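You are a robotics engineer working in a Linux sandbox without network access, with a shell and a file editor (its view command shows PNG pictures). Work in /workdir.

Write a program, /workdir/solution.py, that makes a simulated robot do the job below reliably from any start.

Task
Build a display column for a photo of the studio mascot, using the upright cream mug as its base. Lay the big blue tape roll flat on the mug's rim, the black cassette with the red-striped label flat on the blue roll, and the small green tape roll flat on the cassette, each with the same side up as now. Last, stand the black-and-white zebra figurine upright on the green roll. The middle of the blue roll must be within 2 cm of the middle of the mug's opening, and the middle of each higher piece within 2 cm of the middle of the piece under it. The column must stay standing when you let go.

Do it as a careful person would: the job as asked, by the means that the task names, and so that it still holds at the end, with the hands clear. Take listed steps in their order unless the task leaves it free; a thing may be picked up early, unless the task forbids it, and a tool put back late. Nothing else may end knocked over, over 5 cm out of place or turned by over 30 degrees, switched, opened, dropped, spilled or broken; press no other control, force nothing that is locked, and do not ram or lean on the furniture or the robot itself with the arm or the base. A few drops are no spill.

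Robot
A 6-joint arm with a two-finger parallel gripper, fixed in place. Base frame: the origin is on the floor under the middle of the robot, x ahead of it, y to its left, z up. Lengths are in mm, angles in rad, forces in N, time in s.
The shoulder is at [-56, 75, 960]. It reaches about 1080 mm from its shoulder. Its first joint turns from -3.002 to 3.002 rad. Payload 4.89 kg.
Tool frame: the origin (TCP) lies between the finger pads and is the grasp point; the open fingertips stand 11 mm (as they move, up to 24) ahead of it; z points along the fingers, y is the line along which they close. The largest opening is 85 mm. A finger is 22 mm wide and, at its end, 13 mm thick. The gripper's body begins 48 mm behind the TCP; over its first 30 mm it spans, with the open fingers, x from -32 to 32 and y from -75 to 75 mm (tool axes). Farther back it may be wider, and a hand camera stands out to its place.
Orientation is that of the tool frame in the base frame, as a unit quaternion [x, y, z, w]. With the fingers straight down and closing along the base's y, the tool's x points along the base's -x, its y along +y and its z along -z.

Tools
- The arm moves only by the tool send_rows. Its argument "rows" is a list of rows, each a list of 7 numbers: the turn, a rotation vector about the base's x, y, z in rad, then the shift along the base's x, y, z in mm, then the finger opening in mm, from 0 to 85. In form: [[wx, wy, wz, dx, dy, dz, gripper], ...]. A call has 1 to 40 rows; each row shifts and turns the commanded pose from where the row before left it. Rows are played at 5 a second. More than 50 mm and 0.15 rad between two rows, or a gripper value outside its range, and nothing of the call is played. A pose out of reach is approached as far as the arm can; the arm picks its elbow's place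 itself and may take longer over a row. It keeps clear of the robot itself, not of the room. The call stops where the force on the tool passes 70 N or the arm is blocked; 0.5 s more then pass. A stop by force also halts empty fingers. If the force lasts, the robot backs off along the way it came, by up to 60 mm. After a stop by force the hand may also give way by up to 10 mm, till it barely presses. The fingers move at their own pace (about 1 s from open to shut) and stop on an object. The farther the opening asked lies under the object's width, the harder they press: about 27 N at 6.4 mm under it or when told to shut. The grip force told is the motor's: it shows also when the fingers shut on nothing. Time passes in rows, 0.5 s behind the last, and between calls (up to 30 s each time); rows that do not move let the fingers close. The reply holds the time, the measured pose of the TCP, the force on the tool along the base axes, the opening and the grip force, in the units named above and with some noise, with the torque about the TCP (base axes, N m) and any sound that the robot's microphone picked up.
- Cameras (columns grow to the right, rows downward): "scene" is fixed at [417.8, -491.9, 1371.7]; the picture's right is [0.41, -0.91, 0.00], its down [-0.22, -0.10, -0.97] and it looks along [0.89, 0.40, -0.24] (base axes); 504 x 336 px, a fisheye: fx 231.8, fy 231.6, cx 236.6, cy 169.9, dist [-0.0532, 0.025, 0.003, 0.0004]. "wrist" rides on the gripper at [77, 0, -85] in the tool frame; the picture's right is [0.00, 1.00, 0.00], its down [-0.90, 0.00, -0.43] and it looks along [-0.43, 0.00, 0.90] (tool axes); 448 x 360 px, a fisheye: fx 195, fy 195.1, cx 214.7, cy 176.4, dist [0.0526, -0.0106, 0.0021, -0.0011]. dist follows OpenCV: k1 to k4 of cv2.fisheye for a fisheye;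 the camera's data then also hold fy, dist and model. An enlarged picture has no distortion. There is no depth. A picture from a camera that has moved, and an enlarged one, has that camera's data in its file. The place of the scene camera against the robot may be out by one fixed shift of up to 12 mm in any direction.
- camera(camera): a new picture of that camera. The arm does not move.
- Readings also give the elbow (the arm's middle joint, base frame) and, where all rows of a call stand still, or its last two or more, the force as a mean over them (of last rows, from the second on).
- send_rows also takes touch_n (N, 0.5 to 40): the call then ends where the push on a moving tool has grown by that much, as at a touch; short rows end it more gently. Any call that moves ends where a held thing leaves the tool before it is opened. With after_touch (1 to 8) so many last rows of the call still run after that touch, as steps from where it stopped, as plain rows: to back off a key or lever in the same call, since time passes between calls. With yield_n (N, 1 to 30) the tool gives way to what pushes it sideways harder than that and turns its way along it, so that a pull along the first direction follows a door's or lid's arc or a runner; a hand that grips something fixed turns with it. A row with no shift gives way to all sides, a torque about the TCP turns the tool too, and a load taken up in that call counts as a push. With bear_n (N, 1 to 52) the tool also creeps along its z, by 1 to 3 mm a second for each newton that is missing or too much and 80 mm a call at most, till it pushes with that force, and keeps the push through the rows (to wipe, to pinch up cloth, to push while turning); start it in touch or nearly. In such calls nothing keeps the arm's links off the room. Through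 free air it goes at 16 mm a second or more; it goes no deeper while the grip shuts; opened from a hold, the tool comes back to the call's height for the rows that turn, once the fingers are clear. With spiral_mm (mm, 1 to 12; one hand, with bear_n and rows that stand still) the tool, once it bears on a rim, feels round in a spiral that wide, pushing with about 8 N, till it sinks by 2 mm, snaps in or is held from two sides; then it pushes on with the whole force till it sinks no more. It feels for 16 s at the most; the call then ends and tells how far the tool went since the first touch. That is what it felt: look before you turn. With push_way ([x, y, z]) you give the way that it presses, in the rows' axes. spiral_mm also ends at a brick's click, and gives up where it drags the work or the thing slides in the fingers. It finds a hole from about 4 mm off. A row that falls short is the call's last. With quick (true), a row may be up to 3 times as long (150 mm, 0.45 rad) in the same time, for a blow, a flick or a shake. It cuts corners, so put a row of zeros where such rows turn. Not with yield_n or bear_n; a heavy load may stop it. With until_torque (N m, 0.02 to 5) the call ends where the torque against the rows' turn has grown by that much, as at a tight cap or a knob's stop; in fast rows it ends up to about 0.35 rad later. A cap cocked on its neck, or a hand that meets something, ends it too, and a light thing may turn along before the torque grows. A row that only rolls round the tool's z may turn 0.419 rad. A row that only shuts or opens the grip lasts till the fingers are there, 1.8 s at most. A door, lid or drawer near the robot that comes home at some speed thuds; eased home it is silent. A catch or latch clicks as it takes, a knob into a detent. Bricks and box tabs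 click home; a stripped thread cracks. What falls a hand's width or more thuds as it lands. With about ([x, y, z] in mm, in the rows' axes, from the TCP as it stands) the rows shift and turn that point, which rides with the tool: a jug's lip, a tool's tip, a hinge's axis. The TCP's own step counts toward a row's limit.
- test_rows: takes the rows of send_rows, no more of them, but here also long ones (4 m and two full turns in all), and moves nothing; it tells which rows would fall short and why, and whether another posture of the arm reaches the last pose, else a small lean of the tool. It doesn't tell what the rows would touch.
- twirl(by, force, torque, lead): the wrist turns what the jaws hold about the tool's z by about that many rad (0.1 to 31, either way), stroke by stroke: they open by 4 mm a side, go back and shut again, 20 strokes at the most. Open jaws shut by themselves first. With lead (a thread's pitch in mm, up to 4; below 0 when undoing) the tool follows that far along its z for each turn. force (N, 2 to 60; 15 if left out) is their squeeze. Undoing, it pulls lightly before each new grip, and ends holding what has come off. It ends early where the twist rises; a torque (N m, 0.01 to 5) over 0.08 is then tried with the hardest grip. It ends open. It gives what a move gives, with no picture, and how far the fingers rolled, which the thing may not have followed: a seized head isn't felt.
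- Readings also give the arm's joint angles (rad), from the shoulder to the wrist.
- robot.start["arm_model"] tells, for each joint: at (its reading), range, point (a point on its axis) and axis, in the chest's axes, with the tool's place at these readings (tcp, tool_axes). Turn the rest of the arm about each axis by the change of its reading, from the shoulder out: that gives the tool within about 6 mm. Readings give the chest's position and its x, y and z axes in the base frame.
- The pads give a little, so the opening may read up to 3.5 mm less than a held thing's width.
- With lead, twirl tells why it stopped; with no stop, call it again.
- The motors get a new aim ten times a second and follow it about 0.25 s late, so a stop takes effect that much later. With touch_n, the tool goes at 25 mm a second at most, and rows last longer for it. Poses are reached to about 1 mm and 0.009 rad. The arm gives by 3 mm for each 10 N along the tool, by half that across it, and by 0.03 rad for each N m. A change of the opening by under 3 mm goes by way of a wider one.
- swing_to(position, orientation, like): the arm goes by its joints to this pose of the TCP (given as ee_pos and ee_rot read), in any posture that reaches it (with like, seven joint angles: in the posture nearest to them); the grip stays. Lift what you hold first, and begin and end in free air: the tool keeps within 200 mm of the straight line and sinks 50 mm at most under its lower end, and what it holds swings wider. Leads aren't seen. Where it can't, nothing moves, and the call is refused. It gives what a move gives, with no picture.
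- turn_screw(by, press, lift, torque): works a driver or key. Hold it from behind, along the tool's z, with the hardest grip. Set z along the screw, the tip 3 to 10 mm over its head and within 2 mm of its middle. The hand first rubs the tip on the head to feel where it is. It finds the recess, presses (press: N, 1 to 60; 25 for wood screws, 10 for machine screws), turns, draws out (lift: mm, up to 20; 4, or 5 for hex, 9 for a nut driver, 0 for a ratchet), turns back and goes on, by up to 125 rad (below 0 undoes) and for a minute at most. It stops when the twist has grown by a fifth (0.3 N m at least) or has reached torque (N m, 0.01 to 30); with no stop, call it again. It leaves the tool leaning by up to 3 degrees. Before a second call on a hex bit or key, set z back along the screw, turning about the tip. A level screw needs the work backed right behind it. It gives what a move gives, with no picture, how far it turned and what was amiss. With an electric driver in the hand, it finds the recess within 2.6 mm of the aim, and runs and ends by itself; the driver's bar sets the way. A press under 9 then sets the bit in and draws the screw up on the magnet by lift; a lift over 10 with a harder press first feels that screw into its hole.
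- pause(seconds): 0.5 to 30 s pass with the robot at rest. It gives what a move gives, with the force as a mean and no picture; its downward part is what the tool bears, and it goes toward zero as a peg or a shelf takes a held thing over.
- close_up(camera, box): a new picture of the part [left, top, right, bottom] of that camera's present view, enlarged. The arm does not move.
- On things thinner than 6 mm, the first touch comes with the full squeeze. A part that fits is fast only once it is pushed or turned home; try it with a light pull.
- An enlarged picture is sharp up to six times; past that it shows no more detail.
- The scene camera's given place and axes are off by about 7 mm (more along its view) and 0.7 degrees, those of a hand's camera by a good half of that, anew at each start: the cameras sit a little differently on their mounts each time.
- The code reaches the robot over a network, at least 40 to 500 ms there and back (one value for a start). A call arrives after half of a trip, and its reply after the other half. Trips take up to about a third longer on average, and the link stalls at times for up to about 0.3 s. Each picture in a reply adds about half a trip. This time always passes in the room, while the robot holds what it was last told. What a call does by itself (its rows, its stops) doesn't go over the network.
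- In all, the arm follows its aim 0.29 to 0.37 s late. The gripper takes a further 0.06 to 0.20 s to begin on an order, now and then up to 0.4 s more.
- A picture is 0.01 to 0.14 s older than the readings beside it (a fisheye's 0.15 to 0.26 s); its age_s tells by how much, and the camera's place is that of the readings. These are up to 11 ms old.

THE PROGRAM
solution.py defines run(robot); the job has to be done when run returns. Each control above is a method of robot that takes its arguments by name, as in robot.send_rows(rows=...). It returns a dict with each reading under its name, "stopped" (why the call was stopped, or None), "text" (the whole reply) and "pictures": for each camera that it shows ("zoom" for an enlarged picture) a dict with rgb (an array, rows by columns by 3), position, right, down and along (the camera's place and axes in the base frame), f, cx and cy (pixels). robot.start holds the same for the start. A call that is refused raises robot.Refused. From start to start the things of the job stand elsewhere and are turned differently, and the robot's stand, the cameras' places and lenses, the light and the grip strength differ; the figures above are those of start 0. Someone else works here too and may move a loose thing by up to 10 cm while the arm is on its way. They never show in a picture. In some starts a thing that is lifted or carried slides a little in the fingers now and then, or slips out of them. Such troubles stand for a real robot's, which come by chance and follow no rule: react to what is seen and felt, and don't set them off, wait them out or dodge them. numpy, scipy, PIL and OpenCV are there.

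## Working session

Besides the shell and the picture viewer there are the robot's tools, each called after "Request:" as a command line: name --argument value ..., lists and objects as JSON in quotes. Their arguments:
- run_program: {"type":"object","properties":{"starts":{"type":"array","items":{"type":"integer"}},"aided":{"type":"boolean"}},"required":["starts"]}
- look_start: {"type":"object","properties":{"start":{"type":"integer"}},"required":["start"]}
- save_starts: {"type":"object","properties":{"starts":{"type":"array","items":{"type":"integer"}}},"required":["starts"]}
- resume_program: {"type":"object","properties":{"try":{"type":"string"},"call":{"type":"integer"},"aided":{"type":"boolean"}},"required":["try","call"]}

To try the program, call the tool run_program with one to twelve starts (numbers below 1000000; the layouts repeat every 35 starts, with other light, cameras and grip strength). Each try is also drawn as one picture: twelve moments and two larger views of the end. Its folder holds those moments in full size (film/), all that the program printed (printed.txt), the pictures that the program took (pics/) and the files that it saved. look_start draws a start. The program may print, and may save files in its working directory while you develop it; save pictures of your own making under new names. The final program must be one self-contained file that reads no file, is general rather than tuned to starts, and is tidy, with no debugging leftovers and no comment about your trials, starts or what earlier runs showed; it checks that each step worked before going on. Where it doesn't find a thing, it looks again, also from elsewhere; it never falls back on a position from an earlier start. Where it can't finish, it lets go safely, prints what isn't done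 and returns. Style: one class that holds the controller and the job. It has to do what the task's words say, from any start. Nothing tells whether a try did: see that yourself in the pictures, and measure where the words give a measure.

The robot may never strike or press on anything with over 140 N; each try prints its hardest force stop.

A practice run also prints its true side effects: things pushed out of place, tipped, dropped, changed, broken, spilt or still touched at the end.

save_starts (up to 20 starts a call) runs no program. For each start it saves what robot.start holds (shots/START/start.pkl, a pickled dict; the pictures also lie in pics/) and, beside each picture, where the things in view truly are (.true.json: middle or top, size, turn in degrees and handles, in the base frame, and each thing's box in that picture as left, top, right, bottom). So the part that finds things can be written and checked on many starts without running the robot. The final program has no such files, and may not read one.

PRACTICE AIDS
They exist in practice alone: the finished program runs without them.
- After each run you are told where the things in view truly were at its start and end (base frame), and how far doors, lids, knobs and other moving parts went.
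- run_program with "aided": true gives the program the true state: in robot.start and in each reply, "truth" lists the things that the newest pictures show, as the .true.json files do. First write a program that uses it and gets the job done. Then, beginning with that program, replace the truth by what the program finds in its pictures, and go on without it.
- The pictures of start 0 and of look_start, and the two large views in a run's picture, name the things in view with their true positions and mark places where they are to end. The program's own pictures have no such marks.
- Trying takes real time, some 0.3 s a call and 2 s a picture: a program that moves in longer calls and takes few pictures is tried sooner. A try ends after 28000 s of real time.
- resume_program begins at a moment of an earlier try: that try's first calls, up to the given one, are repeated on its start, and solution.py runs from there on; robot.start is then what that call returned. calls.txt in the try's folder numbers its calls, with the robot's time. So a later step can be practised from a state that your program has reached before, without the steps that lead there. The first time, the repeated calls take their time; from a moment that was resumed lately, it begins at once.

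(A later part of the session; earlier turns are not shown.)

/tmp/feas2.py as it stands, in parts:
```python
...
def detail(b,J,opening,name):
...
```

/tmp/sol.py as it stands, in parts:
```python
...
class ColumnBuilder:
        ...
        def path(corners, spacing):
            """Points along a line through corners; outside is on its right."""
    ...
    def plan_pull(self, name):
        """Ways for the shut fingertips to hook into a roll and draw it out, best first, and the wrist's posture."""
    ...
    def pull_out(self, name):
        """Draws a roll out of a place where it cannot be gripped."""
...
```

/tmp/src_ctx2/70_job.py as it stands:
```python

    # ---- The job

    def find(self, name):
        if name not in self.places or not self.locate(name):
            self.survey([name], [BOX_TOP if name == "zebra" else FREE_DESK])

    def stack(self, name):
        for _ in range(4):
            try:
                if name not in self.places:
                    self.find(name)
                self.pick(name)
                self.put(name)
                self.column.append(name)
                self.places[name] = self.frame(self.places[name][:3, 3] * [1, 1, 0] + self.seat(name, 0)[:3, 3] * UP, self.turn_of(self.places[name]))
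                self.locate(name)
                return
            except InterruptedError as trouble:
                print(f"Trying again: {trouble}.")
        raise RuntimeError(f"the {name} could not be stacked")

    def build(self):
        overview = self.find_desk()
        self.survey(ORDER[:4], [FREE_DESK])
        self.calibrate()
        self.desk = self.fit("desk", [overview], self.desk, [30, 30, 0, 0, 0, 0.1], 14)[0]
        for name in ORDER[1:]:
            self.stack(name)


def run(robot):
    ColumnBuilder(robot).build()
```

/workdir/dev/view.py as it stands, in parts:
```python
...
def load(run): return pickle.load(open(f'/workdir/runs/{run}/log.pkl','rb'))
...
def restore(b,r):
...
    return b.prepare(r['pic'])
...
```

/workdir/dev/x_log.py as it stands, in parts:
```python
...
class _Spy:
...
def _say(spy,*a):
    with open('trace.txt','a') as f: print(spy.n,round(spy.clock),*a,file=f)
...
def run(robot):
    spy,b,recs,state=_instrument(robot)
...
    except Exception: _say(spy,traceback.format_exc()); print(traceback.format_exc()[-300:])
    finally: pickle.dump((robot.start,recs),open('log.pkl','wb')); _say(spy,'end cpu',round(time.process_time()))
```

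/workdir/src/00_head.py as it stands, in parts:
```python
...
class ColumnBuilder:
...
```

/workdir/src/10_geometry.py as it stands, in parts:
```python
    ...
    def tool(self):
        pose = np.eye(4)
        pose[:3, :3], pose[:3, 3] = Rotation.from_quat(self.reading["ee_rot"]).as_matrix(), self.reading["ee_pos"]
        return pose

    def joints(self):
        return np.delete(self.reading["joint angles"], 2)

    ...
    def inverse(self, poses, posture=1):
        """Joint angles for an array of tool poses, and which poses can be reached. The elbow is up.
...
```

```bash
cd /workdir; cat src/60_handling.py src/70_job.py
```

```text
    # ---- Picking up and putting down

    def grasps(self, name):
        """Groups of ways to hold a piece: the width between the pads, tool poses in the piece's frame, their costs."""
        def pinch(width, point, heading, tilt, depth):
            poses = self.hand_pose(point, heading, tilt)
            return self.shifted(poses, (depth - self.tip_length(width))[:, None] * poses[:, :3, 2])

        if name == "zebra":
            heading, tilt, depth = self.grid((0, np.pi), np.arange(0, 0.7, 0.15), [11]).T
            yield 34, pinch(34, [0, 0, 50], heading, tilt, depth), tilt + heading / 3
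            heading, tilt, depth = self.grid(np.radians(np.arange(-125, 126, 5)), (1.13, 1.25), (12, 9, 6, 4)).T
            yield 44, pinch(44, [0, 0, 16], heading, tilt, depth), 0.5 * np.cos(heading) ** 2 + 20 / depth
            return
        all_round = np.arange(36) * np.pi / 18
        width, lowest, choices = {
            "blue roll": (19, 4, (all_round, (0, 0.12), [0], (-47.3, 47.3))),
            "cassette": (64, 1.8, ((0, np.pi), np.arange(-0.3, 0.91, 0.1), (-24, -12, 0, 12, 24), [0])),
            "green roll": (62, 1.8, (all_round, np.arange(0, 0.91, 0.1), [0], [0])),
        }[name]
        heading, tilt, ahead, aside = self.grid(*choices).T
        tips = np.stack([ahead + 10 * np.sin(tilt), aside, lowest + 11 * np.abs(np.sin(tilt))], -1)
        tips = self.apply(self.frame(0 * UP, heading), tips[:, None])[:, 0]
        yield width, pinch(width, tips, heading, tilt, 0 * tilt), 1.2 * np.abs(tilt) + np.abs(ahead) / 15

    def backed(self, poses, *lengths):
        """For each tool pose, those that lie the lengths back along the fingers."""
        return poses[..., None, :, :] @ self.frame(-np.outer(lengths, UP))

    def above(self, poses):
        return self.shifted(poses, self.desk[:3, :3] @ HOVER)

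    def beneath(self, height):
        """The furniture and the things that reach no higher than a height."""
        tops = {name: box[-1] for name, box in FURNITURE.items()}
        tops.update({name: pose[2, 3] + HEIGHT[name] for name, pose in self.places.items()})
        return [name for name, top in tops.items() if top < height + 3]

    def plan_grasp(self, name):
        """The grasps that are open as things stand, best first: cost, grasp, width and the opening to come with."""
        place, plans = self.places[name], []
        for (width, grasps, costs), spare in itertools.product(self.grasps(name), (24, 12)):
            ways = self.backed(place @ grasps, 65, 32, 0)
            ways = np.concatenate([ways, self.shifted(ways[:, ::2], 12 * UP)], 1)
            costs = costs + self.glare(place[:3, 3], (ways[:, 0] @ self.mount)[:, :3, 3]) + 30 / spare
            opening = min(width + spare, 85)
            numbers, costs = self.rank(ways, costs, opening, (name, *self.beneath(place[2, 3])))
            plans += [(cost, grasps[number], width, opening) for number, cost in zip(numbers, costs)]
        plans.sort(key=lambda plan: plan[0])
        return sorted(self.with_putting(name, plans[:200]), key=lambda plan: plan[0]) if plans else []

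    def with_putting(self, name, plans):
        """Adds to the plans' costs how tight it will be to set the piece on the column with their grasps."""
        seats = self.seat(name, np.arange(12) * np.pi / 6)
        tools = (seats @ np.array([plan[1] for plan in plans])[:, None]).reshape(-1, 4, 4)
        numbers, costs = self.rank_puts(name, tools, plans[0][2], seats[0, 2, 3])
        tightness = np.full(len(plans), 6.0)
        np.minimum.at(tightness, numbers // len(seats), costs - costs.min(initial=6))
        return [(cost + more, *rest) for (cost, *rest), more in zip(plans, tightness)]

    def clearings(self, name):
        """Shifts that take a piece along the desk to where there is room to grip it, best first."""
        middle = self.places[name][:3, 3] + 10 * UP
        radius = np.linalg.norm(self.outline(name)[:, :2], axis=1).max()
        spots = self.apply(self.desk, self.grid(np.arange(70, 280, 25), np.arange(-600, -60, 25), [middle[2]]))
        others = self.obstacles((name, "desk"))
        paths = middle + np.linspace(0, 1, 20)[:, None] * (spots - middle)[:, None]
        free = self.gap(paths, 0, others, 100) > min(radius + 8, self.gap(paths[:1, :1], 0, others, 100)[0] - 1)
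        room = self.gap(spots[:, None] + np.outer((0, 80, 160), UP), 0, others, radius + 50)
        costs = 0.12 * np.linalg.norm(spots - middle, axis=1) - room
        return (spots - middle)[free][costs[free].argsort()]

    def plan_pull(self, name):
        """Ways for the shut fingertips to hook into a roll and draw it out, best first, and the wrist's posture."""
        headings = self.turn_of(self.desk) + np.radians(np.arange(-70, 71, 10))
        heading, tilt, spin = self.grid(headings, np.radians(np.arange(28, 69, 4)), np.arange(16) * np.pi / 8).T
        hooks = self.hand_pose(0 * UP, heading, tilt) @ self.frame(0 * UP, spin)
        tips = self.apply(hooks, [[0, 0, self.tip_length(0) - 4]])[:, 0]
        tips[:, 2] = self.apply(hooks, np.concatenate(self.hand_parts(0)[:4]))[..., 2].min(1)
        hooks = self.shifted(hooks, self.places[name][:3, 3] + (HEIGHT[name] - 7) * UP - tips)
        back = -self.frame(0 * UP, heading)[:, :3, 0]
        entry = [(70 * back + 20 * UP), (35 * back + 15 * UP), (6 * back + 12 * UP), 0 * UP]
        for shift, (least, posture) in itertools.product(self.clearings(name)[:16:3], ((10, 1), (6, -1), (4, 1))):
            steps = entry + [shift / 3, shift * 2 / 3, shift, shift + 25 * UP]
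            ways = np.stack([self.shifted(hooks, step) for step in steps], 1)
            numbers = self.rank(ways, 0.5 * tilt, 0, (name, "desk"), least, posture)[0]
            if len(numbers):
                return ways[numbers], posture
        return np.zeros((0, 1, 4, 4)), 1

    def pull_out(self, name):
        """Draws a roll out of a place where it cannot be gripped."""
        before = self.places[name]
        ways, posture = self.plan_pull(name)
        self.set_grip(0)
        number = self.go_to_any(ways[:, 0], posture)
        if number is None:
            raise RuntimeError(f"there is no room to get at the {name}")
        if not self.observe(name) or self.apart(name, before, self.places[name]) > 8:
            raise InterruptedError(f"the {name} was not where it had been seen")
        way = self.shifted(ways[number], (self.places[name] - before)[:3, 3])
        for count, pose in enumerate(way[1:], 1):
            stopped = self.slide(pose, step=4, touch_n=8 if count > 3 else 4)
            if stopped:
                for back in way[count - 1::-1] if count < 4 else [self.shifted(self.tool(), 12 * UP)]:
                    self.slide(back, step=4, touch_n=8)
                raise InterruptedError(f"the hand met something while it drew out the {name}")
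        self.places[name] = self.shifted(self.places[name], (way[-2] - way[3])[:3, 3] * 0.95)
        self.set_grip(85)

    def approach(self, name):
        """Brings the open fingers up to a piece. Returns the grasp and the width for which they stand ready."""
        for _ in range(4):
            before, plans = self.places[name], self.plan_grasp(name)
            if name.endswith("roll") and (not plans or plans[0][0] > 4):
                self.pull_out(name)
                self.find(name)
                before, plans = self.places[name], self.plan_grasp(name)
            number = self.go_to_any([self.backed(before @ plan[1], 65)[0] for plan in plans[:8]])
            if number is None:
                distance = np.linalg.norm(before[:3, 3] - self.base)
                raise RuntimeError(f"the hand cannot reach the {name}, {distance:.0f} mm from the shoulder")
            _, grasp, width, opening = plans[number]
            self.set_grip(opening)
            if not self.observe(name):
                self.find(name)
            elif self.apart(name, before, self.places[name]) < 5:
                return grasp, width
        raise InterruptedError(f"the {name} could not be measured from close by")

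    def pick(self, name):
        """Grips a piece and lifts it clear."""
        grasp, width = self.approach(name)
        before, entry, opening = self.places[name], self.tool(), self.grip
        stopped = (self.slide(self.backed(before @ grasp, 40)[0], step=8)
                   or self.slide(self.backed(before @ grasp, 4)[0], step=4, touch_n=5))
        if stopped or not self.observe(name) or self.apart(name, before, self.places[name]) > 5:
            self.slide(entry, step=6)
            raise InterruptedError(f"the {name} was not between the fingers")
        self.slide(self.places[name] @ grasp, step=3, exact=True)
        self.set_grip(width + 7)
        self.set_grip(0)
        self.width = self.reading["opening"]
        if abs(self.width - width) > 7:
            self.set_grip(opening)
            self.slide(entry, step=6)
            raise InterruptedError(f"the fingers did not close on the {name}")
        self.held = name, np.linalg.inv(self.tool()) @ self.places.pop(name)
        lifted = self.shifted(self.tool(), 12 * UP)
        self.send([*self.line(self.tool(), lifted, 4), *self.line(lifted, self.backed(lifted, 30)[0], 8)])
        self.check_hold()

    def check_hold(self):
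        """Measures how the piece sits in the fingers now. Returns whether it was seen there."""
        name, offset = self.held
        pose = self.tool() @ offset
        picture = self.look_closely(self.apply(pose, self.outline(name, 12)))
        fit = self.fit(name, [picture], pose, IN_HAND, 3)
        if fit[1] < 0.85:
            steps = np.arange(-16, 17, 2)
            slides = self.nudge(self.grid(steps, [0], steps, [0], np.arange(-0.5, 0.51, 0.05), [0]))
            other = self.search(name, picture, self.tool() @ slides @ offset, 2, IN_HAND)
            fit = other if other[1] > fit[1] + 0.05 else fit
        if self.is_good(name, fit):
            self.held = name, np.linalg.inv(self.tool()) @ fit[0]
        return self.is_good(name, fit)

    def rank_puts(self, name, tools, width, height):
        """Ranks tool poses at which to set a piece down at a height: come from above, let go, draw back."""
        ways = np.concatenate([self.above(tools)[:, None], self.backed(tools, 0, 30, 60)], 1)
        return self.rank(ways, np.zeros(len(ways)), min(width + 14, 85), (name, *self.beneath(height)))

    def plan_put(self, seats):
        """The numbers of the seats on which the held piece can be set down, best first."""
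        return self.rank_puts(self.held[0], seats @ np.linalg.inv(self.held[1]), self.width, seats[0, 2, 3])[0]

    def hover(self, seats):
        """Takes the held piece to just above the best of the seats. Returns that seat, if there is room at any."""
        seats = seats[self.plan_put(seats)]
        number = self.go_to_any(self.above(seats) @ np.linalg.inv(self.held[1]))
        return None if number is None else seats[number]

    def lower(self, seat):
        """Sets the held piece on a seat by touch and lets go. If it does not rest there level, lifts it again.
        Returns whether it has let go."""
        name = self.held[0]
        self.check_hold()
        if not len(self.plan_put(seat[None])):
            return False
        pose = seat @ np.linalg.inv(self.held[1])
        self.slide(self.above(pose), step=8)
        touched = (self.slide(self.shifted(pose, 4 * UP), step=3, exact=True, touch_n=3)
                   or self.slide(self.shifted(self.tool(), -11 * UP), step=0.6, touch_n=2.5, settle=0))
        self.check_hold()
        rest = np.linalg.solve(seat, self.tool() @ self.held[1])
        if not touched or np.hypot(*rest[:2, 3]) > 3.5 or abs(rest[2, 3]) > 5 or rest[2, 2] < np.cos(0.08):
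            self.send([self.shifted(pose, 4 * UP), *self.line(self.shifted(pose, 4 * UP), self.above(pose), 5)])
            return False
        self.held, self.places[name] = None, seat
        self.set_grip(min(self.width + 5, 85))
        self.set_grip(min(self.width + 14, 85))
        self.send(self.line(self.tool(), self.backed(self.tool(), 60)[0], 6))
        return True

    def seat(self, name, turn):
        """Where a piece belongs on the column, at a turn. The zebra's head is ahead of its foot."""
        under = ORDER[ORDER.index(name) - 1]
        top = self.places[under][:3, 3] + HEIGHT[under] * UP
        return self.frame(top, turn) @ self.frame([-3 * (name == "zebra"), 0, 0])

    def put(self):
        """Sets the held piece on top of the column."""
        name = self.held[0]
        for attempt in range(5):
            if not self.check_column():
                raise InterruptedError("the column has lost a piece")
            self.check_hold()
            seat = self.hover(self.seat(name, np.arange(36) * np.pi / 18))
            if seat is None:
                break
            moved = self.glance_at_column()
            if (moved < 8 or attempt and np.isnan(moved)) and self.lower(self.seat(name, self.turn_of(seat))):
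                return
        self.set_aside()
        raise InterruptedError(f"held like that, the {name} could not be set on the {self.column[-1]}")

    def set_aside(self):
        """Sets the held piece on a free part of the desk."""
        spots = self.apply(self.desk, self.grid(np.arange(65, 230, 20), np.arange(-600, -64, 20), [DESK_TOP]))
        room = self.gap((spots + 8 * UP)[:, None], 0, self.obstacles(["desk"]), 110)
        spots = spots[room > room.max() - 15]
        seats = self.frame(spots[:, None], np.arange(12) * np.pi / 6).reshape(-1, 4, 4)
        for _ in range(3):
            seat = self.hover(seats)
            if seat is not None and self.lower(seat):
                return
        raise RuntimeError(f"the {self.held[0]} could not be set down on the desk")

    # ---- The job

    def off_seat(self, name):
        """How far a piece is from where it belongs on the column."""
        place = self.places[name]
        return np.linalg.norm((place - self.seat(name, self.turn_of(place)))[:3, 3])

    def follow_column(self, name, before):
        """Moves the rest of the column along with a part that has been measured anew. Returns by how much."""
        shift = (self.places[name] - before)[:3, 3]
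        for other in set(self.column) - {name}:
            self.places[other] = self.shifted(self.places[other], shift)
        return np.linalg.norm(shift)

    def glance_at_column(self):
        """Measures the column from where the hand is. Returns how far it has moved, or NaN if it is not seen."""
        for name in reversed(self.column):
            before = self.places[name]
            if self.observe(name):
                return self.follow_column(name, before)
        return np.nan

    def check_column(self):
        """Goes and measures the column's top. Returns whether all that was stacked is still there."""
        count = len(self.column)
        while len(self.column) > 1:
            name = self.column[-1]
            before = self.places[name]
            if self.locate(name):
                self.follow_column(name, before)
                return len(self.column) == count
            del self.places[self.column.pop()]
        self.find("mug")
        return count == 1

    def stack(self, name):
        """Gets the next piece onto the column, from wherever it is."""
        if self.held and self.held[0] != name:
            self.set_aside()
        if not self.held:
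            self.find(name)
            if self.off_seat(name) > TOLERANCE:
                self.pick(name)
        if self.held:
            self.put()
            self.find(name)
        if self.off_seat(name) > TOLERANCE:
            raise InterruptedError(f"the {name} is {self.off_seat(name):.0f} mm off its seat")
        self.column.append(name)

    def build(self):
        overview = self.find_desk()
        self.survey(ORDER[:4], [FREE_DESK])
        self.calibrate()
        self.desk = self.fit("desk", [overview], self.desk, [30, 30, 0, 0, 0, 0.1], 14)[0]
        troubles = 0
        while len(self.column) < len(ORDER):
            try:
                self.stack(ORDER[len(self.column)])
                if len(self.column) == len(ORDER):
                    self.check_column()
            except InterruptedError as trouble:
                troubles += 1
                if troubles > 12:
                    raise
                print(f"Trying again: {trouble}.")

    def stand_clear(self):
        """Puts down what the hand may still hold and draws it back."""
        if self.held:
            self.set_aside()
        if self.desk is not None:
            heading = self.turn_of(self.desk)
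            self.go_to_any([self.lookout(heading + aside) for aside in (0, 0.4, -0.4)])

    def work(self):
        for step in (self.build, self.stand_clear):
            try:
                step()
            except (RuntimeError, InterruptedError, self.robot.Refused) as trouble:
                print(f"Stopped: {trouble}.")
        missing = ORDER[len(self.column):]
        print(f"Not done: {', '.join(missing)} not on the column." if missing else "The column stands.")


def run(robot):
    ColumnBuilder(robot).work()
```

```bash
cd /workdir; cat dev/x_log.py dev/view.py dev/build.py /tmp/feas.py /tmp/feas2.py; ls runs
```

```text
import pickle,time,traceback
_NAMES={'mug':'mug','masking tape':'blue roll','cassette':'cassette','insulating tape':'green roll','zebra figurine':'zebra'}
def _truepose(t):
    n=_NAMES[t['name']]; a=np.radians(t['yaw']); p=np.array(t['centre'],float); p[2]=t['foot_top_z'][0]
    if n=='mug': p[:2]-=19*np.array([np.cos(a),np.sin(a)])
    if n=='zebra': a+=np.pi; p[:2]-=12.5*np.array([np.cos(a),np.sin(a)])
    return ColumnBuilder.frame(p,a)
class _Spy:
    def __init__(s,r): s._r=r; s.start=r.start; s.Refused=r.Refused; s.truth={}; s.n=0; s.clock=0; s.notes=[]; s.take(r.start)
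    def take(s,x):
        T=x.get('truth') or []
        if isinstance(T,dict): T=T.get('things',[])
        for t in T:
            if t['name'] in _NAMES: s.truth[_NAMES[t['name']]]=t
        s.clock=x.get('clock',s.clock)
    def __getattr__(s,k):
        def f(**kw):
            x=getattr(s._r,k)(**kw); s.n+=1; s.take(x)
            if x.get('stopped') and 'as much as was asked' not in x['stopped'] or 'out of reach' in x['text'] or 'thud' in x['text'] or 'sound' in x['text']: _say(s,'!!',k,x.get('stopped'),x.get('ee_pos'),x.get('opening'),x.get('wrist_force'),[l[:150] for l in x['text'].split('\n') if any(w in l for w in('reach','thud','sound','hear'))])
            return x
        return f
def _deskerr(b,D,spy):
    t=spy.truth.get('zebra')
    return 'zebra at %s'%np.round((np.linalg.inv(D)@_truepose(t))[:2,3]-[328,-1077],1) if t else ''
def _say(spy,*a):
    with open('trace.txt','a') as f: print(spy.n,round(spy.clock),*a,file=f)
def _instrument(robot):
    spy=_Spy(robot); b=ColumnBuilder(spy); recs=[]; r1=lambda x:np.round(x,1).tolist()
    def state(): return dict(reading={k:v for k,v in b.reading.items() if k not in('pictures','truth')},places=dict(b.places),held=b.held,column=list(b.column),desk=b.desk,mount_error=b.mount_error.copy(),grip=b.grip,width=b.width,truth=dict(spy.truth),call=spy.n)
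    for m in('look','look_closely'):
        def w(*a,_f=getattr(b,m)):
            p=_f(*a); recs.append(dict(state(),pic={k:v for k,v in p.items() if k not in('colour','clear')},fits=[])); return p
        setattr(b,m,w)
    def fitlog(name,r):
        t=spy.truth.get(name); e=''
        if name=='desk': e=_deskerr(b,r[0],spy)
        if t and r[0] is not None: e='err %s tilt %s/%s'%(r1((r[0]-_truepose(t))[:3,3]),r1(np.degrees(np.arccos(min(r[0][2,2],1)))),t['tilt'])
        if recs: recs[-1]['fits'].append((name,r))
        _say(spy,'  #%d'%(len(recs)-1),name,round(r[1],2),r[2],e)
    depth=[0]
    for m in('search','fit'):
        def w(name,*a,_f=getattr(b,m),**k):
            depth[0]+=1; r=_f(name,*a,**k); depth[0]-=1
            if not depth[0]: fitlog(name,r)
            return r
        setattr(b,m,w)
    for m in('pick','put','lower','calibrate','survey','find_desk','stack','locate','set_aside','check_column','glance_at_column','hover','pull_out','flip_wrist','stand_clear'):
        if not hasattr(b,m): continue
        def w(*a,_f=getattr(b,m),_m=m,**k):
            _say(spy,_m,*[x for x in a if isinstance(x,str)]); r=_f(*a,**k)
            if _m=='calibrate': _say(spy,' mount',r1(b.mount_error*[1,1,1,57,57,57]))
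            if _m=='glance_at_column': _say(spy,' moved',r1(r))
            if _m=='lower': _say(spy,' ok' if r else ' NOT OK',b.reading['wrist_force'],b.reading['opening'])
            if _m=='pick': _say(spy,' held',b.reading['opening'],'tilt',r1(np.degrees(np.arccos(-b.tool()[2,2]))),r1(b.joints()))
            return r
        setattr(b,m,w)
    return spy,b,recs,state
def run(robot):
    spy,b,recs,state=_instrument(robot)
    try: _main(spy,b) if '_main' in globals() else b.work()
    except Exception: _say(spy,traceback.format_exc()); print(traceback.format_exc()[-300:])
    finally: pickle.dump((robot.start,recs),open('log.pkl','wb')); _say(spy,'end cpu',round(time.process_time()))
import numpy as np, pickle, cv2, sys
from scipy.spatial.transform import Rotation as Rot
sys.path.insert(0,'/workdir/dev')
from explib import proj
def load(run): return pickle.load(open(f'/workdir/runs/{run}/log.pkl','rb'))
def rect(c,O,U,V,ur,vr,s=2.5,grid=20):
    u=np.arange(ur[0],ur[1],1/s); v=np.arange(vr[0],vr[1],1/s)
    uu,vv=np.meshgrid(u,v); P=np.array(O,float)+uu[...,None]*np.array(U,float)+vv[...,None]*np.array(V,float)
    q=proj(c,P).astype(np.float32)
    im=cv2.remap(c['rgb'][...,::-1].copy(),q[...,0],q[...,1],cv2.INTER_CUBIC)
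    if grid:
        ov=im.copy()
        for a in range(int(np.ceil(ur[0]/grid))*grid,int(ur[1]),grid):
            X=int((a-ur[0])*s); cv2.line(ov,(X,0),(X,im.shape[0]),(0,255,0),1)
        for a in range(int(np.ceil(vr[0]/grid))*grid,int(vr[1]),grid):
            Y=int((a-vr[0])*s); cv2.line(ov,(0,Y),(im.shape[1],Y),(0,255,0),1)
        im=cv2.addWeighted(im,0.75,ov,0.25,0)
        for a in range(int(np.ceil(ur[0]/grid/2))*grid*2,int(ur[1]),grid*2): cv2.putText(im,str(a),(int((a-ur[0])*s),12),0,0.4,(0,255,255),1)
        for a in range(int(np.ceil(vr[0]/grid/2))*grid*2,int(vr[1]),grid*2): cv2.putText(im,str(a),(0,int((a-vr[0])*s)),0,0.4,(0,255,255),1)
    return im
def gam(im,g=0.6): return (255*(im/255.)**g).astype(np.uint8)
def sheet(ims,n,path):
    H=max(i.shape[0] for i in ims); W=max(i.shape[1] for i in ims)
    ims=[np.pad(i,((0,H-i.shape[0]),(0,W-i.shape[1]),(0,0))) for i in ims]
    while len(ims)%n: ims.append(np.zeros_like(ims[0]))
    cv2.imwrite(path,np.vstack([np.hstack(ims[i:i+n]) for i in range(0,len(ims),n)]))
def rays(c,uv):
    uv=np.atleast_2d(np.array(uv,float)); x=(uv[:,0]-c['cx'])/c['f']; y=(uv[:,1]-c['cy'])/c.get('fy',c['f'])
    if c.get('model')=='fisheye':
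        t=np.hypot(x,y); th=t.copy(); k=c['dist']
        for i in range(10): th=t/(1+k[0]*th**2+k[1]*th**4+k[2]*th**6+k[3]*th**8)
        d=np.c_[np.sin(th)*x/t,np.sin(th)*y/t,np.cos(th)]
    else: d=np.c_[x,y,np.ones(len(x))]
    d=d@np.array([c['right'],c['down'],c['along']]); return d/np.linalg.norm(d,axis=1)[:,None]
POSE=pickle.load(open('/workdir/pose.pkl','rb'))
def todesk(c,s):
    th,t=POSE[s]; R=Rot.from_euler('z',-th,degrees=True).as_matrix(); c=dict(c)
    c['position']=R@(c['position']-np.r_[t,0])
    for k in('right','down','along'): c[k]=R@c[k]
    return c
def start(s): return pickle.load(open(f'/workdir/shots/{s}/start.pkl','rb'))
def tri(obs):
    A=np.zeros((3,3));b=np.zeros(3)
    for c,uv in obs:
        d=rays(c,uv)[0]; M=np.eye(3)-np.outer(d,d); A+=M; b+=M@c['position']
    P=np.linalg.solve(A,b); return np.round(P),[round(float(np.linalg.norm(proj(c,P)-uv)),1) for c,uv in obs]
import types
def fake(S,st):
    return S.ColumnBuilder(types.SimpleNamespace(start=st))
def truedesk(s):
    th,t=POSE[s%35]; a=np.radians(th); M=np.eye(4); M[:2,:2]=[[np.cos(a),-np.sin(a)],[np.sin(a),np.cos(a)]]; M[:2,3]=t+M[:2,:2]@[450,650]; return M
import json
NAMES={'mug':'mug','masking tape':'blue roll','cassette':'cassette','insulating tape':'green roll','zebra figurine':'zebra'}
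def truepose(t):
    n=NAMES[t['name']]; a=np.radians(t['yaw']); p=np.array(t['centre'],float); p[2]=t['foot_top_z'][0]
    if n=='mug': p[:2]-=19*np.array([np.cos(a),np.sin(a)])
    if n=='zebra': a+=np.pi; p[:2]-=12.5*np.array([np.cos(a),np.sin(a)])
    M=np.eye(4); M[:2,:2]=[[np.cos(a),-np.sin(a)],[np.sin(a),np.cos(a)]]; M[:3,3]=p; return M
def truths(s):
    T={}
    for c in('scene','wrist'):
        for t in json.load(open(f'/workdir/shots/{s}/pics/000_{c}.true.json'))['things']:
            if t['name'] in NAMES: T[NAMES[t['name']]]=truepose(t)
    return T
def draw(b,name,pic,pose,reach=3,im=None,k=1):
    im=cv2.resize(pic['rgb'][...,::-1].copy(),None,fx=k,fy=k,interpolation=cv2.INTER_CUBIC) if im is None else im
    m=b.marks[name][b.showing(b.marks[name],pic,pose)]
    P=lambda u:tuple(int(round(x)) for x in (np.clip(u,-999,3000)+.5)*k-.5)
    for u in b.project(pic,b.apply(pose,m[:,0])): cv2.circle(im,P(u),1,(0,0,255),-1)
    if reach:
        for u in b.lens(pic,b.trace(name,pic,pose,reach)[1]): cv2.circle(im,P(u),1,(0,255,0),-1)
    return im
import glob
def run(tag,S):
    d=sorted(glob.glob(f'/workdir/runs/{tag}*'))[-1]; st,recs=pickle.load(open(d+'/log.pkl','rb')); b=fake(S,st); return b,recs
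def restore(b,r):
    b.reading=r['reading']; b.places=dict(r['places']); b.held=r['held']; b.column=list(r['column']); b.desk=r['desk']; b.mount_error=r['mount_error'].copy(); b.grip=r['grip']; b.width=r.get('width',0)
    return b.prepare(r['pic'])
def rect2(b,p,pose,z,R,s=5,grid=10):
    e=b.eye(p); c=dict(p,position=e[:3,3],right=e[:3,0],down=e[:3,1],along=e[:3,2])
    return rect(c,b.apply(pose,[0,0,z]),pose[:3,0],-pose[:3,1],(-R[0],R[0]),(-R[1],R[1]),s=s,grid=grid)
import glob,sys
def text(): return ''.join(open(f).read() for f in sorted(glob.glob('/workdir/src/*.py')))
def module():
    import types; m=types.ModuleType('sol'); open('/tmp/sol.py','w').write(text()); exec(compile(text(),'/tmp/sol.py','exec'),m.__dict__); return m
if __name__=='__main__':
    open('/workdir/solution.py','w').write(text()+''.join('\n'+open(f).read() for f in sys.argv[1:]))
import sys,time; sys.path.insert(0,'/workdir/dev')
from view import *; import build
S=build.module(); np.set_printoptions(suppress=True,precision=2)
def scene(s):
    b=fake(S,start(s)); b.desk=truedesk(s); T=truths(s); T['zebra']=b.desk@b.frame([328,-1077,1013],np.radians(68))
    T.setdefault('green roll',b.desk@b.frame([350,-250,800])); b.places=T; return b
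def dry(b):
    out=[]
    for n in S.ORDER[1:]:
        b.held=None; P=b.plan_grasp(n)
        if n.endswith('roll') and (not P or P[0][0]>4):
            W,po=b.plan_pull(n)
            if len(W):
                w=W[0]; J=b.inverse(w,po)[0]; r=b.clearance(J,0,(n,'desk')).min(); b.grip=0
                rt=b.route(b.inverse(b.lookout(b.turn_of(b.desk)))[0]*([1]*6 if po>0 else [1,1,1,0,-1,0])+[0,0,0,-.6*(po<0),0,0],J[0],28); b.grip=85
                b.places[n]=b.shifted(b.places[n],(w[-2]-w[3])[:3,3]*.95); P=b.plan_grasp(n)
                out.append(f'PULL p{po} room{r:.0f} to {(np.linalg.inv(b.desk)@b.places[n])[:2,3].round()} route {rt and len(rt)}')
            else: out.append('NOPULL')
        if not P: out.append(f'{n[:4]} NOGRASP'); 
        else:
            c,g,w,o=P[0]; b.held=(n,np.linalg.inv(g)); b.width=w; pl=b.places.pop(n)
            k=b.plan_put(b.seat(n,np.arange(36)*np.pi/18))
            out.append(f'{n[:4]} c{c:.1f} t{np.degrees(np.arccos(-g[2,2])):.0f} put{len(k)}'+(f' d{b.tip_length(44)+(g[:3,3]-[0,0,16])@g[:3,2]:.0f}' if w==44 else ''))
        b.places[n]=b.seat(n,0.); b.column.append(n)
    return out
if __name__=='__main__':
    for s in map(int,sys.argv[1:]): t=time.time(); print(s,*dry(scene(s)),round(time.time()-t,1),sep=' | ')
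import sys; sys.path.insert(0,'/tmp')
from feas import *
def detail(b,J,opening,name):
    poses,balls,radii=b.forward(J); parts=b.hand_parts(opening,15); names=list(S.FURNITURE)+[n for n in b.places for _ in S.SOLIDS[n]]; O=b.obstacles(); R=[]
    pn=['tip']*4+['knuck']*2+['side']*2+['link']*2+['body','body2','plug','bracket','camera']
    for n,o in zip(names,O):
        if n==name: continue
        for k in range(len(radii)): R.append((b.gap(balls[:,k:k+1],radii[k],[o],30).min(),n,'ball%d'%k))
        for k,p in enumerate(parts):
            if k<4 and n=='desk': continue
            R.append((b.gap(b.apply(poses,p),0,[o],30).min(),n,pn[k]))
    R.sort(); seen=set(); out=[]
    for r,n,p in R:
        if n not in seen and len(out)<3: seen.add(n); out.append(f'{n}/{p} {r:.0f}')
    return out
def best(b,name):
    (w,G,c),=b.grasps(name); place=b.places[name]; ways=b.backed(place@G,65,32,0); ways=np.concatenate([ways,b.shifted(ways[:,::2],12*S.UP)],1)
    J,ok=b.inverse(ways); n=np.flatnonzero(ok.all(1))
    if not len(n): return 'unreach'
    room=np.min([b.clearance(J[n,k],76,(name,*b.beneath(800))) for k in range(5)],0); i=n[room.argmax()]; g=np.linalg.inv(b.desk)@place@G[i]
    return f'room {room.max():.0f} tilt {np.degrees(np.arccos(-g[2,2])):.0f} head {np.degrees(np.arctan2(g[1,2],g[0,2])):.0f} {detail(b,J[i],76,name)}'
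if __name__=='__main__':
  for s in (0,4,5,9,12,17,19,21,23,25,27,30,33,34):
    b=scene(s); print(s,(np.linalg.inv(b.desk)@b.places['green roll'])[:2,3].round())
    for n in('blue roll','cassette'): b.places[n]=b.seat(n,0.)
    print('   column',best(b,'green roll'))
    for n in('blue roll','cassette','mug'): b.places.pop(n)
    print('   alone ',best(b,'green roll'))
002_start1
004_start0
005_start14
006_start0
007_start2
008_start0
008_start1
008_start12
008_start22
008_start25
008_start29
008_start6
008_start9
009_start11
010_start11
011_start11
012_start11
013_start28
014_start28
015_start0
015_start11
015_start27
```

```bash
cd /workdir/runs/015_start27; ls; grep -n "pull_out" trace.txt | head -3; sed -n '/pull_out/,$p' trace.txt | head -40; sed -n '100,112p' calls.txt | cut -c1-300; cat printed.txt | head -20
```

```text
calls.txt
film
film.png
log.pkl
pics
printed.txt
solution.py
trace.txt
91:95 183 pull_out green roll
106:107 220 pull_out green roll
120:115 239 pull_out green roll
95 183 pull_out green roll
96 189 flip_wrist
102 208   #35 green roll 1.0 60 err [1.6, 0.7, 0.0] tilt 0.0/0
106 220 stack green roll
106 220 locate green roll
106 220 flip_wrist
106 220 flip_wrist
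106 220 flip_wrist
106 220 flip_wrist
106 220 flip_wrist
106 220 flip_wrist
106 220 flip_wrist
106 220 flip_wrist
107 220   #36 green roll 1.0 59 err [1.2, 0.7, 0.0] tilt 0.0/0
107 220 pick green roll
107 220 pull_out green roll
110 228   #37 green roll 1.0 59 err [1.3, 0.6, 0.0] tilt 0.0/0
114 239 stack green roll
114 239 locate green roll
114 239 flip_wrist
114 239 flip_wrist
114 239 flip_wrist
114 239 flip_wrist
114 239 flip_wrist
114 239 flip_wrist
114 239 flip_wrist
114 239 flip_wrist
115 239   #38 green roll 1.0 59 err [1.3, 0.6, 0.0] tilt 0.0/0
115 239 pick green roll
115 239 pull_out green roll
118 248   #39 green roll 1.0 59 err [1.4, 0.7, 0.0] tilt 0.0/0
122 258 stack green roll
122 258 locate green roll
122 258 flip_wrist
122 258 flip_wrist
122 258 flip_wrist
122 258 flip_wrist
122 258 flip_wrist
122 258 flip_wrist
122 258 flip_wrist
100 202.0 s send_rows
101 208.2 s send_rows
102 208.4 s close_up
103 211.9 s send_rows
104 214.1 s send_rows
105 216.5 s send_rows
106 219.5 s send_rows
107 219.9 s close_up
108 226.6 s send_rows
109 228.2 s send_rows
110 228.3 s close_up
111 231.6 s send_rows
112 233.6 s send_rows
Trying again: the cassette slipped out of the fingers.
Trying again: the hand met something while it drew out the green roll.
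Trying again: the hand met something while it drew out the green roll.
Trying again: the hand met something while it drew out the green roll.
Trying again: the hand met something while it drew out the green roll.
Trying again: the hand met something while it drew out the green roll.
Trying again: the hand met something while it drew out the green roll.
Trying again: the hand met something while it drew out the green roll.
Trying again: the hand met something while it drew out the green roll.
Trying again: the hand met something while it drew out the green roll.
Trying again: the hand met something while it drew out the green roll.
Trying again: the hand met something while it drew out the green roll.
Stopped: the hand met something while it drew out the green roll.
Not done: green roll, zebra not on the column.
```

```bash
cd /workdir/dev; python3 - <<'E'
s=open('x_log.py').read()
s=s.replace("""            return x
        return f
""","""            elif x.get('stopped'): _say(s,'  touch',x.get('ee_pos'),x.get('wrist_force'),x.get('ft_torque'))
            if k=='send_rows': s.notes.append((s.n,kw,{a:v for a,v in x.items() if a not in('pictures','truth')}))
            return x
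        return f
""")
s=s.replace("""    spy=_Spy(robot); b=ColumnBuilder(spy); recs=[]""","""    spy=_Spy(robot); old=None
    if 'RESUME' in globals(): spy.start,old=pickle.load(open('/workdir/runs/%s/log.pkl'%RESUME[0],'rb'))[:2]; old=old[RESUME[1]]; spy.n=old['call']; spy.truth=old['truth']
    b=ColumnBuilder(spy); recs=[]
    if old: b.reading=dict(old['reading'],**robot.start); b.places=dict(old['places']); b.held=old['held']; b.column=list(old['column']); b.desk=old['desk']; b.mount_error=old['mount_error']; b.grip=old['grip']; b.width=old['width']
    pass""")
s=s.replace("pickle.dump((robot.start,recs),open('log.pkl','wb'));","pickle.dump((spy.start,recs),open('log.pkl','wb')); pickle.dump(spy.notes,open('notes.pkl','wb'));")
open('x_log.py','w').write(s)
E
cat > x_res.py <<'E'
RESUME=('015_start27',35)
def _main(spy,b):
    name='green roll'
    b.pull_out(name)
E
python3 build.py x_log.py x_res.py; python3 - <<'E'
import sys; sys.path.insert(0,'/workdir/dev'); sys.path.insert(0,'/tmp')
from feas2 import *
b,recs=run('015_start27',S); r=recs[35]; restore(b,r); print(r['call'], b.tool(), b.joints())
W,po=b.plan_pull('green roll'); print(len(W),po)
D=np.linalg.inv(b.desk)
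print((D@b.places['green roll'])[:3,3])
for p in W[0]:
    J=b.inverse(p[None],po)[0]; print((D@p)[:3,3],(D@p)[:3,2],(D@p)[:3,0],detail(b,J,0,'green roll'))
for k in (36,37): restore(b,recs[k]); print((D@b.tool())[:3,3], b.joints())
E
```

```text
102 [[ -0.71   0.35   0.61 627.9 ]
 [  0.71   0.36   0.61 584.8 ]
 [ -0.     0.87  -0.5  852.3 ]
 [  0.     0.     0.     1.  ]] [ 0.58  0.79  1.31 -0.   -1.4  -1.68]
18 -1
[ 397.87 -379.51  800.  ]
[ 310.27 -379.51  852.92] [ 0.87 -0.   -0.5 ] [ 0.  1. -0.] ['shelf/side 15', 'interface/plug 26', 'blue roll/ball0 30']
[ 345.27 -379.51  847.92] [ 0.87 -0.   -0.5 ] [ 0.  1. -0.] ['shelf/side 13', 'interface/plug 23', 'desk/side 26']
[ 374.27 -379.51  844.92] [ 0.87 -0.   -0.5 ] [ 0.  1. -0.] ['shelf/ball34 8', 'interface/plug 22', 'desk/side 23']
[ 380.27 -379.51  832.92] [ 0.87 -0.   -0.5 ] [ 0.  1. -0.] ['desk/side 11', 'shelf/ball34 17', 'interface/plug 18']
[ 312.65 -344.67  832.92] [ 0.87 -0.   -0.5 ] [ 0.  1. -0.] ['desk/side 11', 'blue roll/ball0 30', 'cassette/ball0 30']
[ 245.03 -309.84  832.92] [ 0.87 -0.   -0.5 ] [ 0.  1. -0.] ['desk/side 11', 'blue roll/ball0 30', 'cassette/ball0 30']
[ 177.4  -275.    832.92] [ 0.87 -0.   -0.5 ] [ 0.  1. -0.] ['desk/side 11', 'blue roll/ball0 30', 'cassette/ball0 30']
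[ 177.4  -275.    857.92] [ 0.87 -0.   -0.5 ] [ 0.  1. -0.] ['blue roll/ball0 30', 'cassette/ball0 30', 'controller/ball0 30']
[ 312.65 -380.48  852.  ] [ 0.58  0.8   1.29 -0.01 -1.4  -1.68]
[ 311.74 -379.84  853.1 ] [ 0.58  0.8   1.3  -0.01 -1.4  -1.67]
```

Request:
resume_program --try "015_start27" --call 102 --aided true

```text
start 27: the program ran to its end; ended at 228 s after 7 calls; force stops 0; side effects: none; picture: runs/016_start27/film.png
truly, at the start (base frame, mm): masking tape middle [459.0, 427.0, 812.0], turned 50.0 degrees; mug middle [554.0, 313.0, 847.0], turned 154.0 degrees; cassette middle [352.0, 604.0, 804.0], turned -45.0 degrees; insulating tape middle [691.0, 647.0, 809.0], turned -20.0 degrees; zebra figurine middle [1130.0, 120.0, 1056.0], turned -67.0 degrees; fn key middle [673.0, 231.0, 807.0], slid to -0.0 (shut 0.0, open 2.0); ctrl key middle [657.0, 248.0, 807.0], slid to -0.0 (shut 0.0, open 2.0); alt key middle [689.0, 214.0, 807.0], slid to -0.0 (shut 0.0, open 2.0); shift key middle [677.0, 254.0, 809.0], slid to -0.0 (shut 0.0, open 2.0); caps key middle [686.0, 270.0, 810.0], slid to -0.0 (shut 0.0, open 2.0); space bar middle [737.0, 164.0, 807.0], slid to -0.0 (shut 0.0, open 2.0); tab key middle [698.0, 284.0, 812.0], slid to -0.0 (shut 0.0, open 2.0); esc key middle [723.0, 310.0, 815.0], slid to -0.0 (shut 0.0, open 2.0); controller phones knob middle [861.0, 270.0, 875.0], turned to 0.0 degrees (shut 0.0, open 270.0); interface level dial middle [720.0, 394.0, 846.0], turned to 130.0 degrees (shut 0.0, open 270.0); controller volume knob middle [896.0, 231.0, 877.0], turned to 100.0 degrees (shut 0.0, open 270.0)
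truly, at the end (base frame, mm): masking tape middle [571.0, 304.0, 907.0], turned 28.0 degrees; mug middle [554.0, 313.0, 847.0], turned 154.0 degrees; cassette middle [412.0, 583.0, 804.0], turned -49.0 degrees; insulating tape middle [691.0, 647.0, 809.0], turned -20.0 degrees; zebra figurine middle [1130.0, 120.0, 1056.0], turned -67.0 degrees; audio interface middle [720.0, 455.0, 830.0], turned -46.0 degrees; router input 7 button middle [748.0, 714.0, 832.0], slid to -0.0 (shut 0.0, open 2.0); router input 8 button middle [762.0, 700.0, 832.0], slid to -0.0 (shut 0.0, open 2.0); router input 6 button middle [733.0, 729.0, 832.0], slid to -0.0 (shut 0.0, open 2.0); router output 7 button middle [748.0, 714.0, 815.0], slid to -0.0 (shut 0.0, open 2.0); router input 9 button middle [777.0, 685.0, 832.0], slid to -0.0 (shut 0.0, open 2.0); router output 8 button middle [762.0, 700.0, 815.0], slid to -0.0 (shut 0.0, open 2.0); router output 6 button middle [733.0, 729.0, 815.0], slid to -0.0 (shut 0.0, open 2.0); router output 9 button middle [777.0, 685.0, 815.0], slid to -0.0 (shut 0.0, open 2.0); router input 10 button middle [791.0, 671.0, 832.0], slid to -0.0 (shut 0.0, open 2.0); router input 5 button middle [715.0, 748.0, 832.0], slid to -0.0 (shut 0.0, open 2.0)
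truly, parts that move: fn key slides from 0 (shut) to 2 (open) mm: -0 at the start, -0 to -0 on the way, -0 at the end; ctrl key slides from 0 (shut) to 2 (open) mm: -0 at the start, -0 to -0 on the way, -0 at the end; alt key slides from 0 (shut) to 2 (open) mm: -0 at the start, -0 to -0 on the way, -0 at the end; shift key slides from 0 (shut) to 2 (open) mm: -0 at the start, -0 to -0 on the way, -0 at the end; caps key slides from 0 (shut) to 2 (open) mm: -0 at the start, -0 to -0 on the way, -0 at the end; space bar slides from 0 (shut) to 2 (open) mm: -0 at the start, -0 to -0 on the way, -0 at the end; tab key slides from 0 (shut) to 2 (open) mm: -0 at the start, -0 to -0 on the way, -0 at the end; esc key slides from 0 (shut) to 2 (open) mm: -0 at the start, -0 to -0 on the way, -0 at the end
nstance(x,str)]); r=_f(*a,**k)
                                                         ~~^^^^^^^^
  File "solution.py", line 983, in pull_out
    raise InterruptedError(f"the hand met something while it drew out the {name}")
InterruptedError: the hand met something while it drew out the green roll
```

```bash
cd /workdir/runs/016_start27; cat trace.txt | head; python3 - <<'E'
import sys; sys.path.insert(0,'/workdir/dev'); sys.path.insert(0,'/tmp')
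from feas2 import *
b,recs=run('016_start27',S); restore(b,recs[0]); D=np.linalg.inv(b.desk)
for n,kw,x in pickle.load(open('notes.pkl','rb')):
    b.reading=x; print(n,len(kw['rows']),(D@b.tool())[:3,3],D[:3,:3]@x['wrist_force'],D[:3,:3]@x['ft_torque'],x['opening'],x['stopped'],b.joints())
    if x['stopped']: print(detail(b,b.joints()[None],0,'green roll'), x['text'])
E
```

```text
102 210 pull_out green roll
105 217   #0 green roll 1.0 59 err [1.3, 0.7, 0.0] tilt 0.0/0
107 222   touch [665.3, 620.1, 847.0] [0.2, -0.9, -1.1] [0.05, -0.05, 0.02]
109 228 Traceback (most recent call last):
  File "solution.py", line 1268, in run
    try: _main(spy,b) if '_main' in globals() else b.work()
         ~~~~~^^^^^^^
  File "solution.py", line 1275, in _main
    b.pull_out(name)
    ~~~~~~~~~~^^^^^^
103 3 [ 309.4  -378.92  851.9 ] [0.78 0.21 0.5 ] [0.   0.01 0.  ] 0.2 None [ 0.58  0.79  1.31  0.   -1.4  -1.68]
104 4 [ 310.18 -379.56  853.  ] [0.21 0.07 0.2 ] [-0.02  0.02 -0.03] 0.2 None [ 0.58  0.79  1.3  -0.   -1.4  -1.68]
106 12 [ 346.67 -380.03  847.4 ] [ 0.28 -0.42 -0.1 ] [-0.01  0.02  0.01] 0.2 None [ 0.59  0.88  1.15 -0.07 -1.41 -1.67]
107 10 [ 360.95 -380.47  847.  ] [-0.5  -0.78 -1.1 ] [-0.   -0.07  0.02] 0.2 stopped in row 6: the force on the tool changed by as much as was asked; the commanded pose now lies on the row's line, as far along as the tool got [ 0.59  0.92  1.08 -0.11 -1.41 -1.67]
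['shelf/side 14', 'interface/plug 21', 'desk/side 25'] clock: 222.5
ee_pos: [665.3, 620.1, 847.0]
ee_rot: [0.332, 0.801, 0.461, 0.19]
wrist_force: [0.2, -0.9, -1.1]
ft_torque: [0.05, -0.05, 0.02]
opening: 0.2
gripper_force: 21.9
joint angles: [0.595, 0.92, 0.0, 1.079, -0.108, -1.407, -1.665]
elbow: [337.2, 196.7, 1219.1]
joints allow a turn about the tool's z of: [4.712, -1.396]
chest position: [-0.2, -0.2, 959.9]
chest axes: [[1.0, 0.0, 0.0], [0.0, 1.0, 0.0], [0.0, 0.0, 1.0]]
stopped in row 6: the force on the tool changed by as much as was asked; the commanded pose now lies on the row's line, as far along as the tool got
108 6 [ 345.96 -380.02  847.7 ] [ 0.28 -1.27 -0.9 ] [-0.04  0.01 -0.03] 0.2 None [ 0.59  0.88  1.15 -0.07 -1.4  -1.68]
109 11 [ 312.3  -379.98  852.9 ] [-0.5  -0.07  0.1 ] [ 0.01 -0.01  0.03] 0.2 None [ 0.58  0.8   1.29 -0.01 -1.39 -1.68]
```

```bash
cd /workdir/runs/016_start27; ls film pics; cat calls.txt | tail -8
```

```text
film:
00_0s.png
01_17s.png
02_44s.png
03_58s.png
04_76s.png
05_89s.png
06_108s.png
07_127s.png
08_156s.png
09_175s.png
10_215s.png
11_228s.png

pics:
127_zoom.json
127_zoom.png
131_zoom.json
131_zoom.png
102 209.7 s close_up
103 215.3 s send_rows
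104 217.0 s send_rows
105 217.1 s close_up
106 220.6 s send_rows
107 222.5 s send_rows
108 224.5 s send_rows
109 227.5 s send_rows
```

View /workdir/runs/016_start27/film.png

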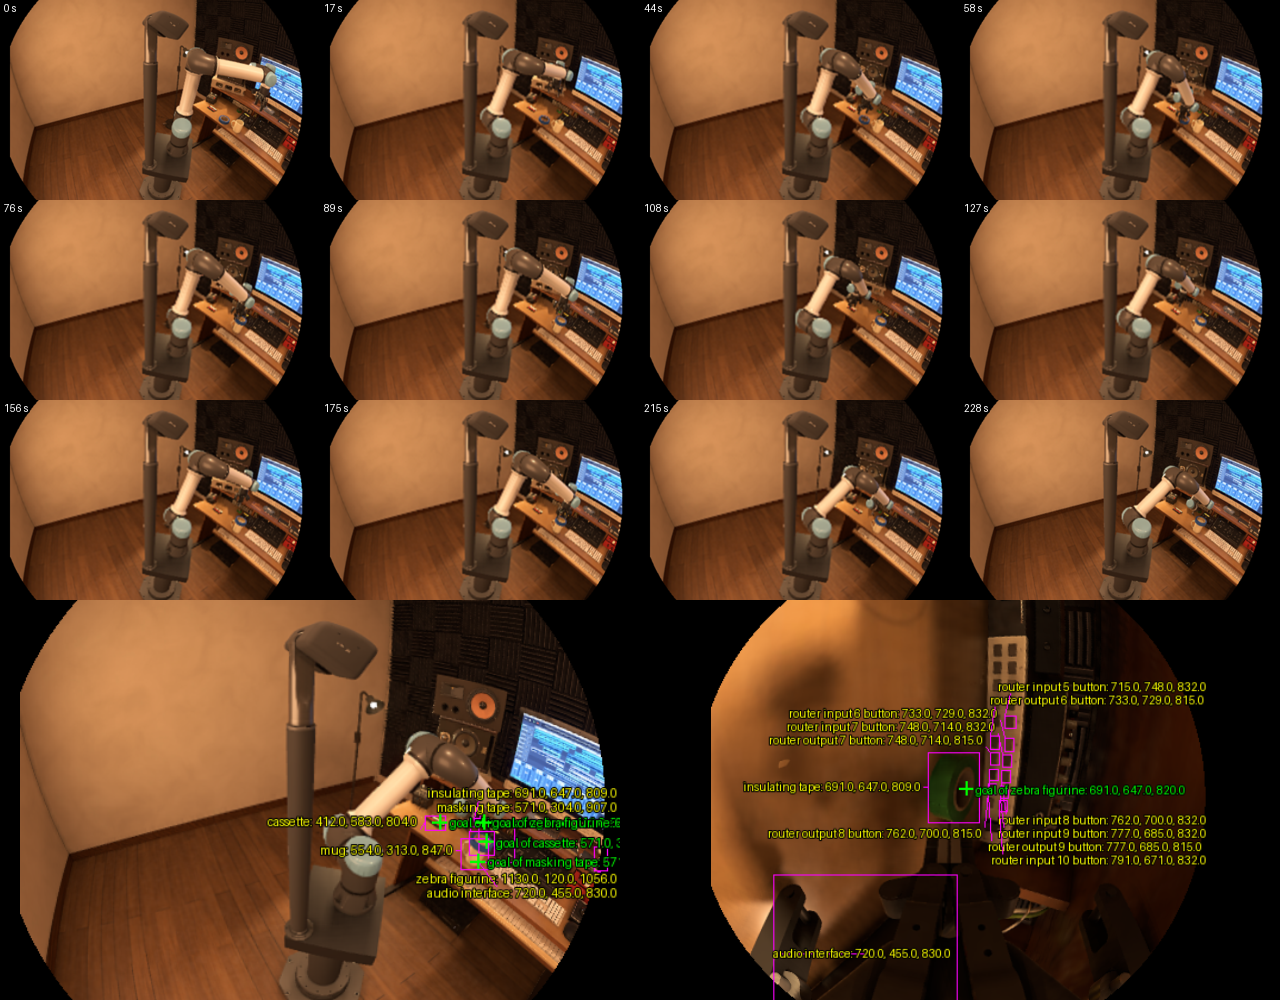

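```bash
cd /workdir/runs/015_start27; sed -n '45,92p' trace.txt | cut -c1-220
```

```text
36 74   #16 blue roll 1.0 56 err [0.4, 0.0, 1.1] tilt 0.2/1
41 83   #17 blue roll 1.0 56 err [0.4, -0.1, 0.1] tilt 0.5/0
44 90  ok [0.4, -0.7, -0.7] 33.7
44 90 locate blue roll
46 92   #18 blue roll 1.0 88 err [0.2, -0.4, 0.0] tilt 0.0/0
46 92 stack cassette
46 92 locate cassette
48 97   #19 cassette 0.85 68 err [0.0, -1.0, 0.0] tilt 0.0/0
48 97 pick cassette
51 104   #20 cassette 0.91 73 err [-0.3, -0.8, 0.0] tilt 0.0/0
54 110   #21 cassette 0.91 73 err [-0.8, -0.5, 0.0] tilt 0.0/0
59 118   #22 cassette 0.85 58 err [-0.4, -0.4, -0.1] tilt 0.8/0
59 118  held 63.9 tilt 0.5 [0.9, 0.6, 1.6, 2.2, 1.6, -1.4]
59 118 put
59 118 check_column
59 118 locate blue roll
60 120 !! send_rows stopped in row 5: the held thing left the tool; the commanded pose is now the measured one [420.5, 555.0, 900.5] 19.6 [1.5, -1.7, 0.4] []
60 120 stack cassette
60 120 locate cassette
62 122   #23 cassette 0.78 62 err [7.3, -9.6, -0.1] tilt 0.0/0
62 122 pick cassette
65 132   #24 cassette 1.0 80 err [-0.2, -1.2, -0.1] tilt 0.0/0
68 140   #25 cassette 1.0 80 err [-0.2, -1.2, -0.1] tilt 0.0/0
71 145   #26 cassette 0.91 73 err [-0.3, -1.1, -0.1] tilt 0.0/0
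76 154   #27 cassette 0.82 56 err [0.1, -0.9, 0.7] tilt 0.9/0
76 154   #27 cassette 0.82 56 err [0.1, -1.0, 0.8] tilt 0.9/0
76 154  held 64.0 tilt 0.6 [0.8, 0.6, 1.6, 2.1, 1.6, -1.5]
76 154 put
76 154 check_column
76 154 locate blue roll
78 158   #28 blue roll 1.0 88 err [0.3, -0.4, 0.0] tilt 0.0/0
79 158   #29 cassette 0.9 61 err [-0.5, -0.9, 1.0] tilt 0.4/1
79 158 hover
80 161 glance_at_column
81 161   #30 blue roll 0.96 24 err [0.7, -0.2, 0.0] tilt 0.0/0
81 161  moved 0.5
81 161 lower
82 161   #31 cassette 0.88 60 err [-0.3, -0.4, 1.0] tilt 0.2/1
88 170   #32 cassette 0.87 59 err [-0.9, -1.3, 1.5] tilt 0.3/1
91 177  ok [0.1, -0.2, 0.1] 77.9
91 177 locate cassette
93 179   #33 cassette 0.91 73 err [-0.9, -0.9, 0.0] tilt 0.0/0
93 179 stack green roll
93 179 locate green roll
95 183   #34 green roll 1.0 64 err [-0.3, -0.1, 0.0] tilt 0.0/0
95 183 pick green roll
95 183 pull_out green roll
96 189 flip_wrist
```

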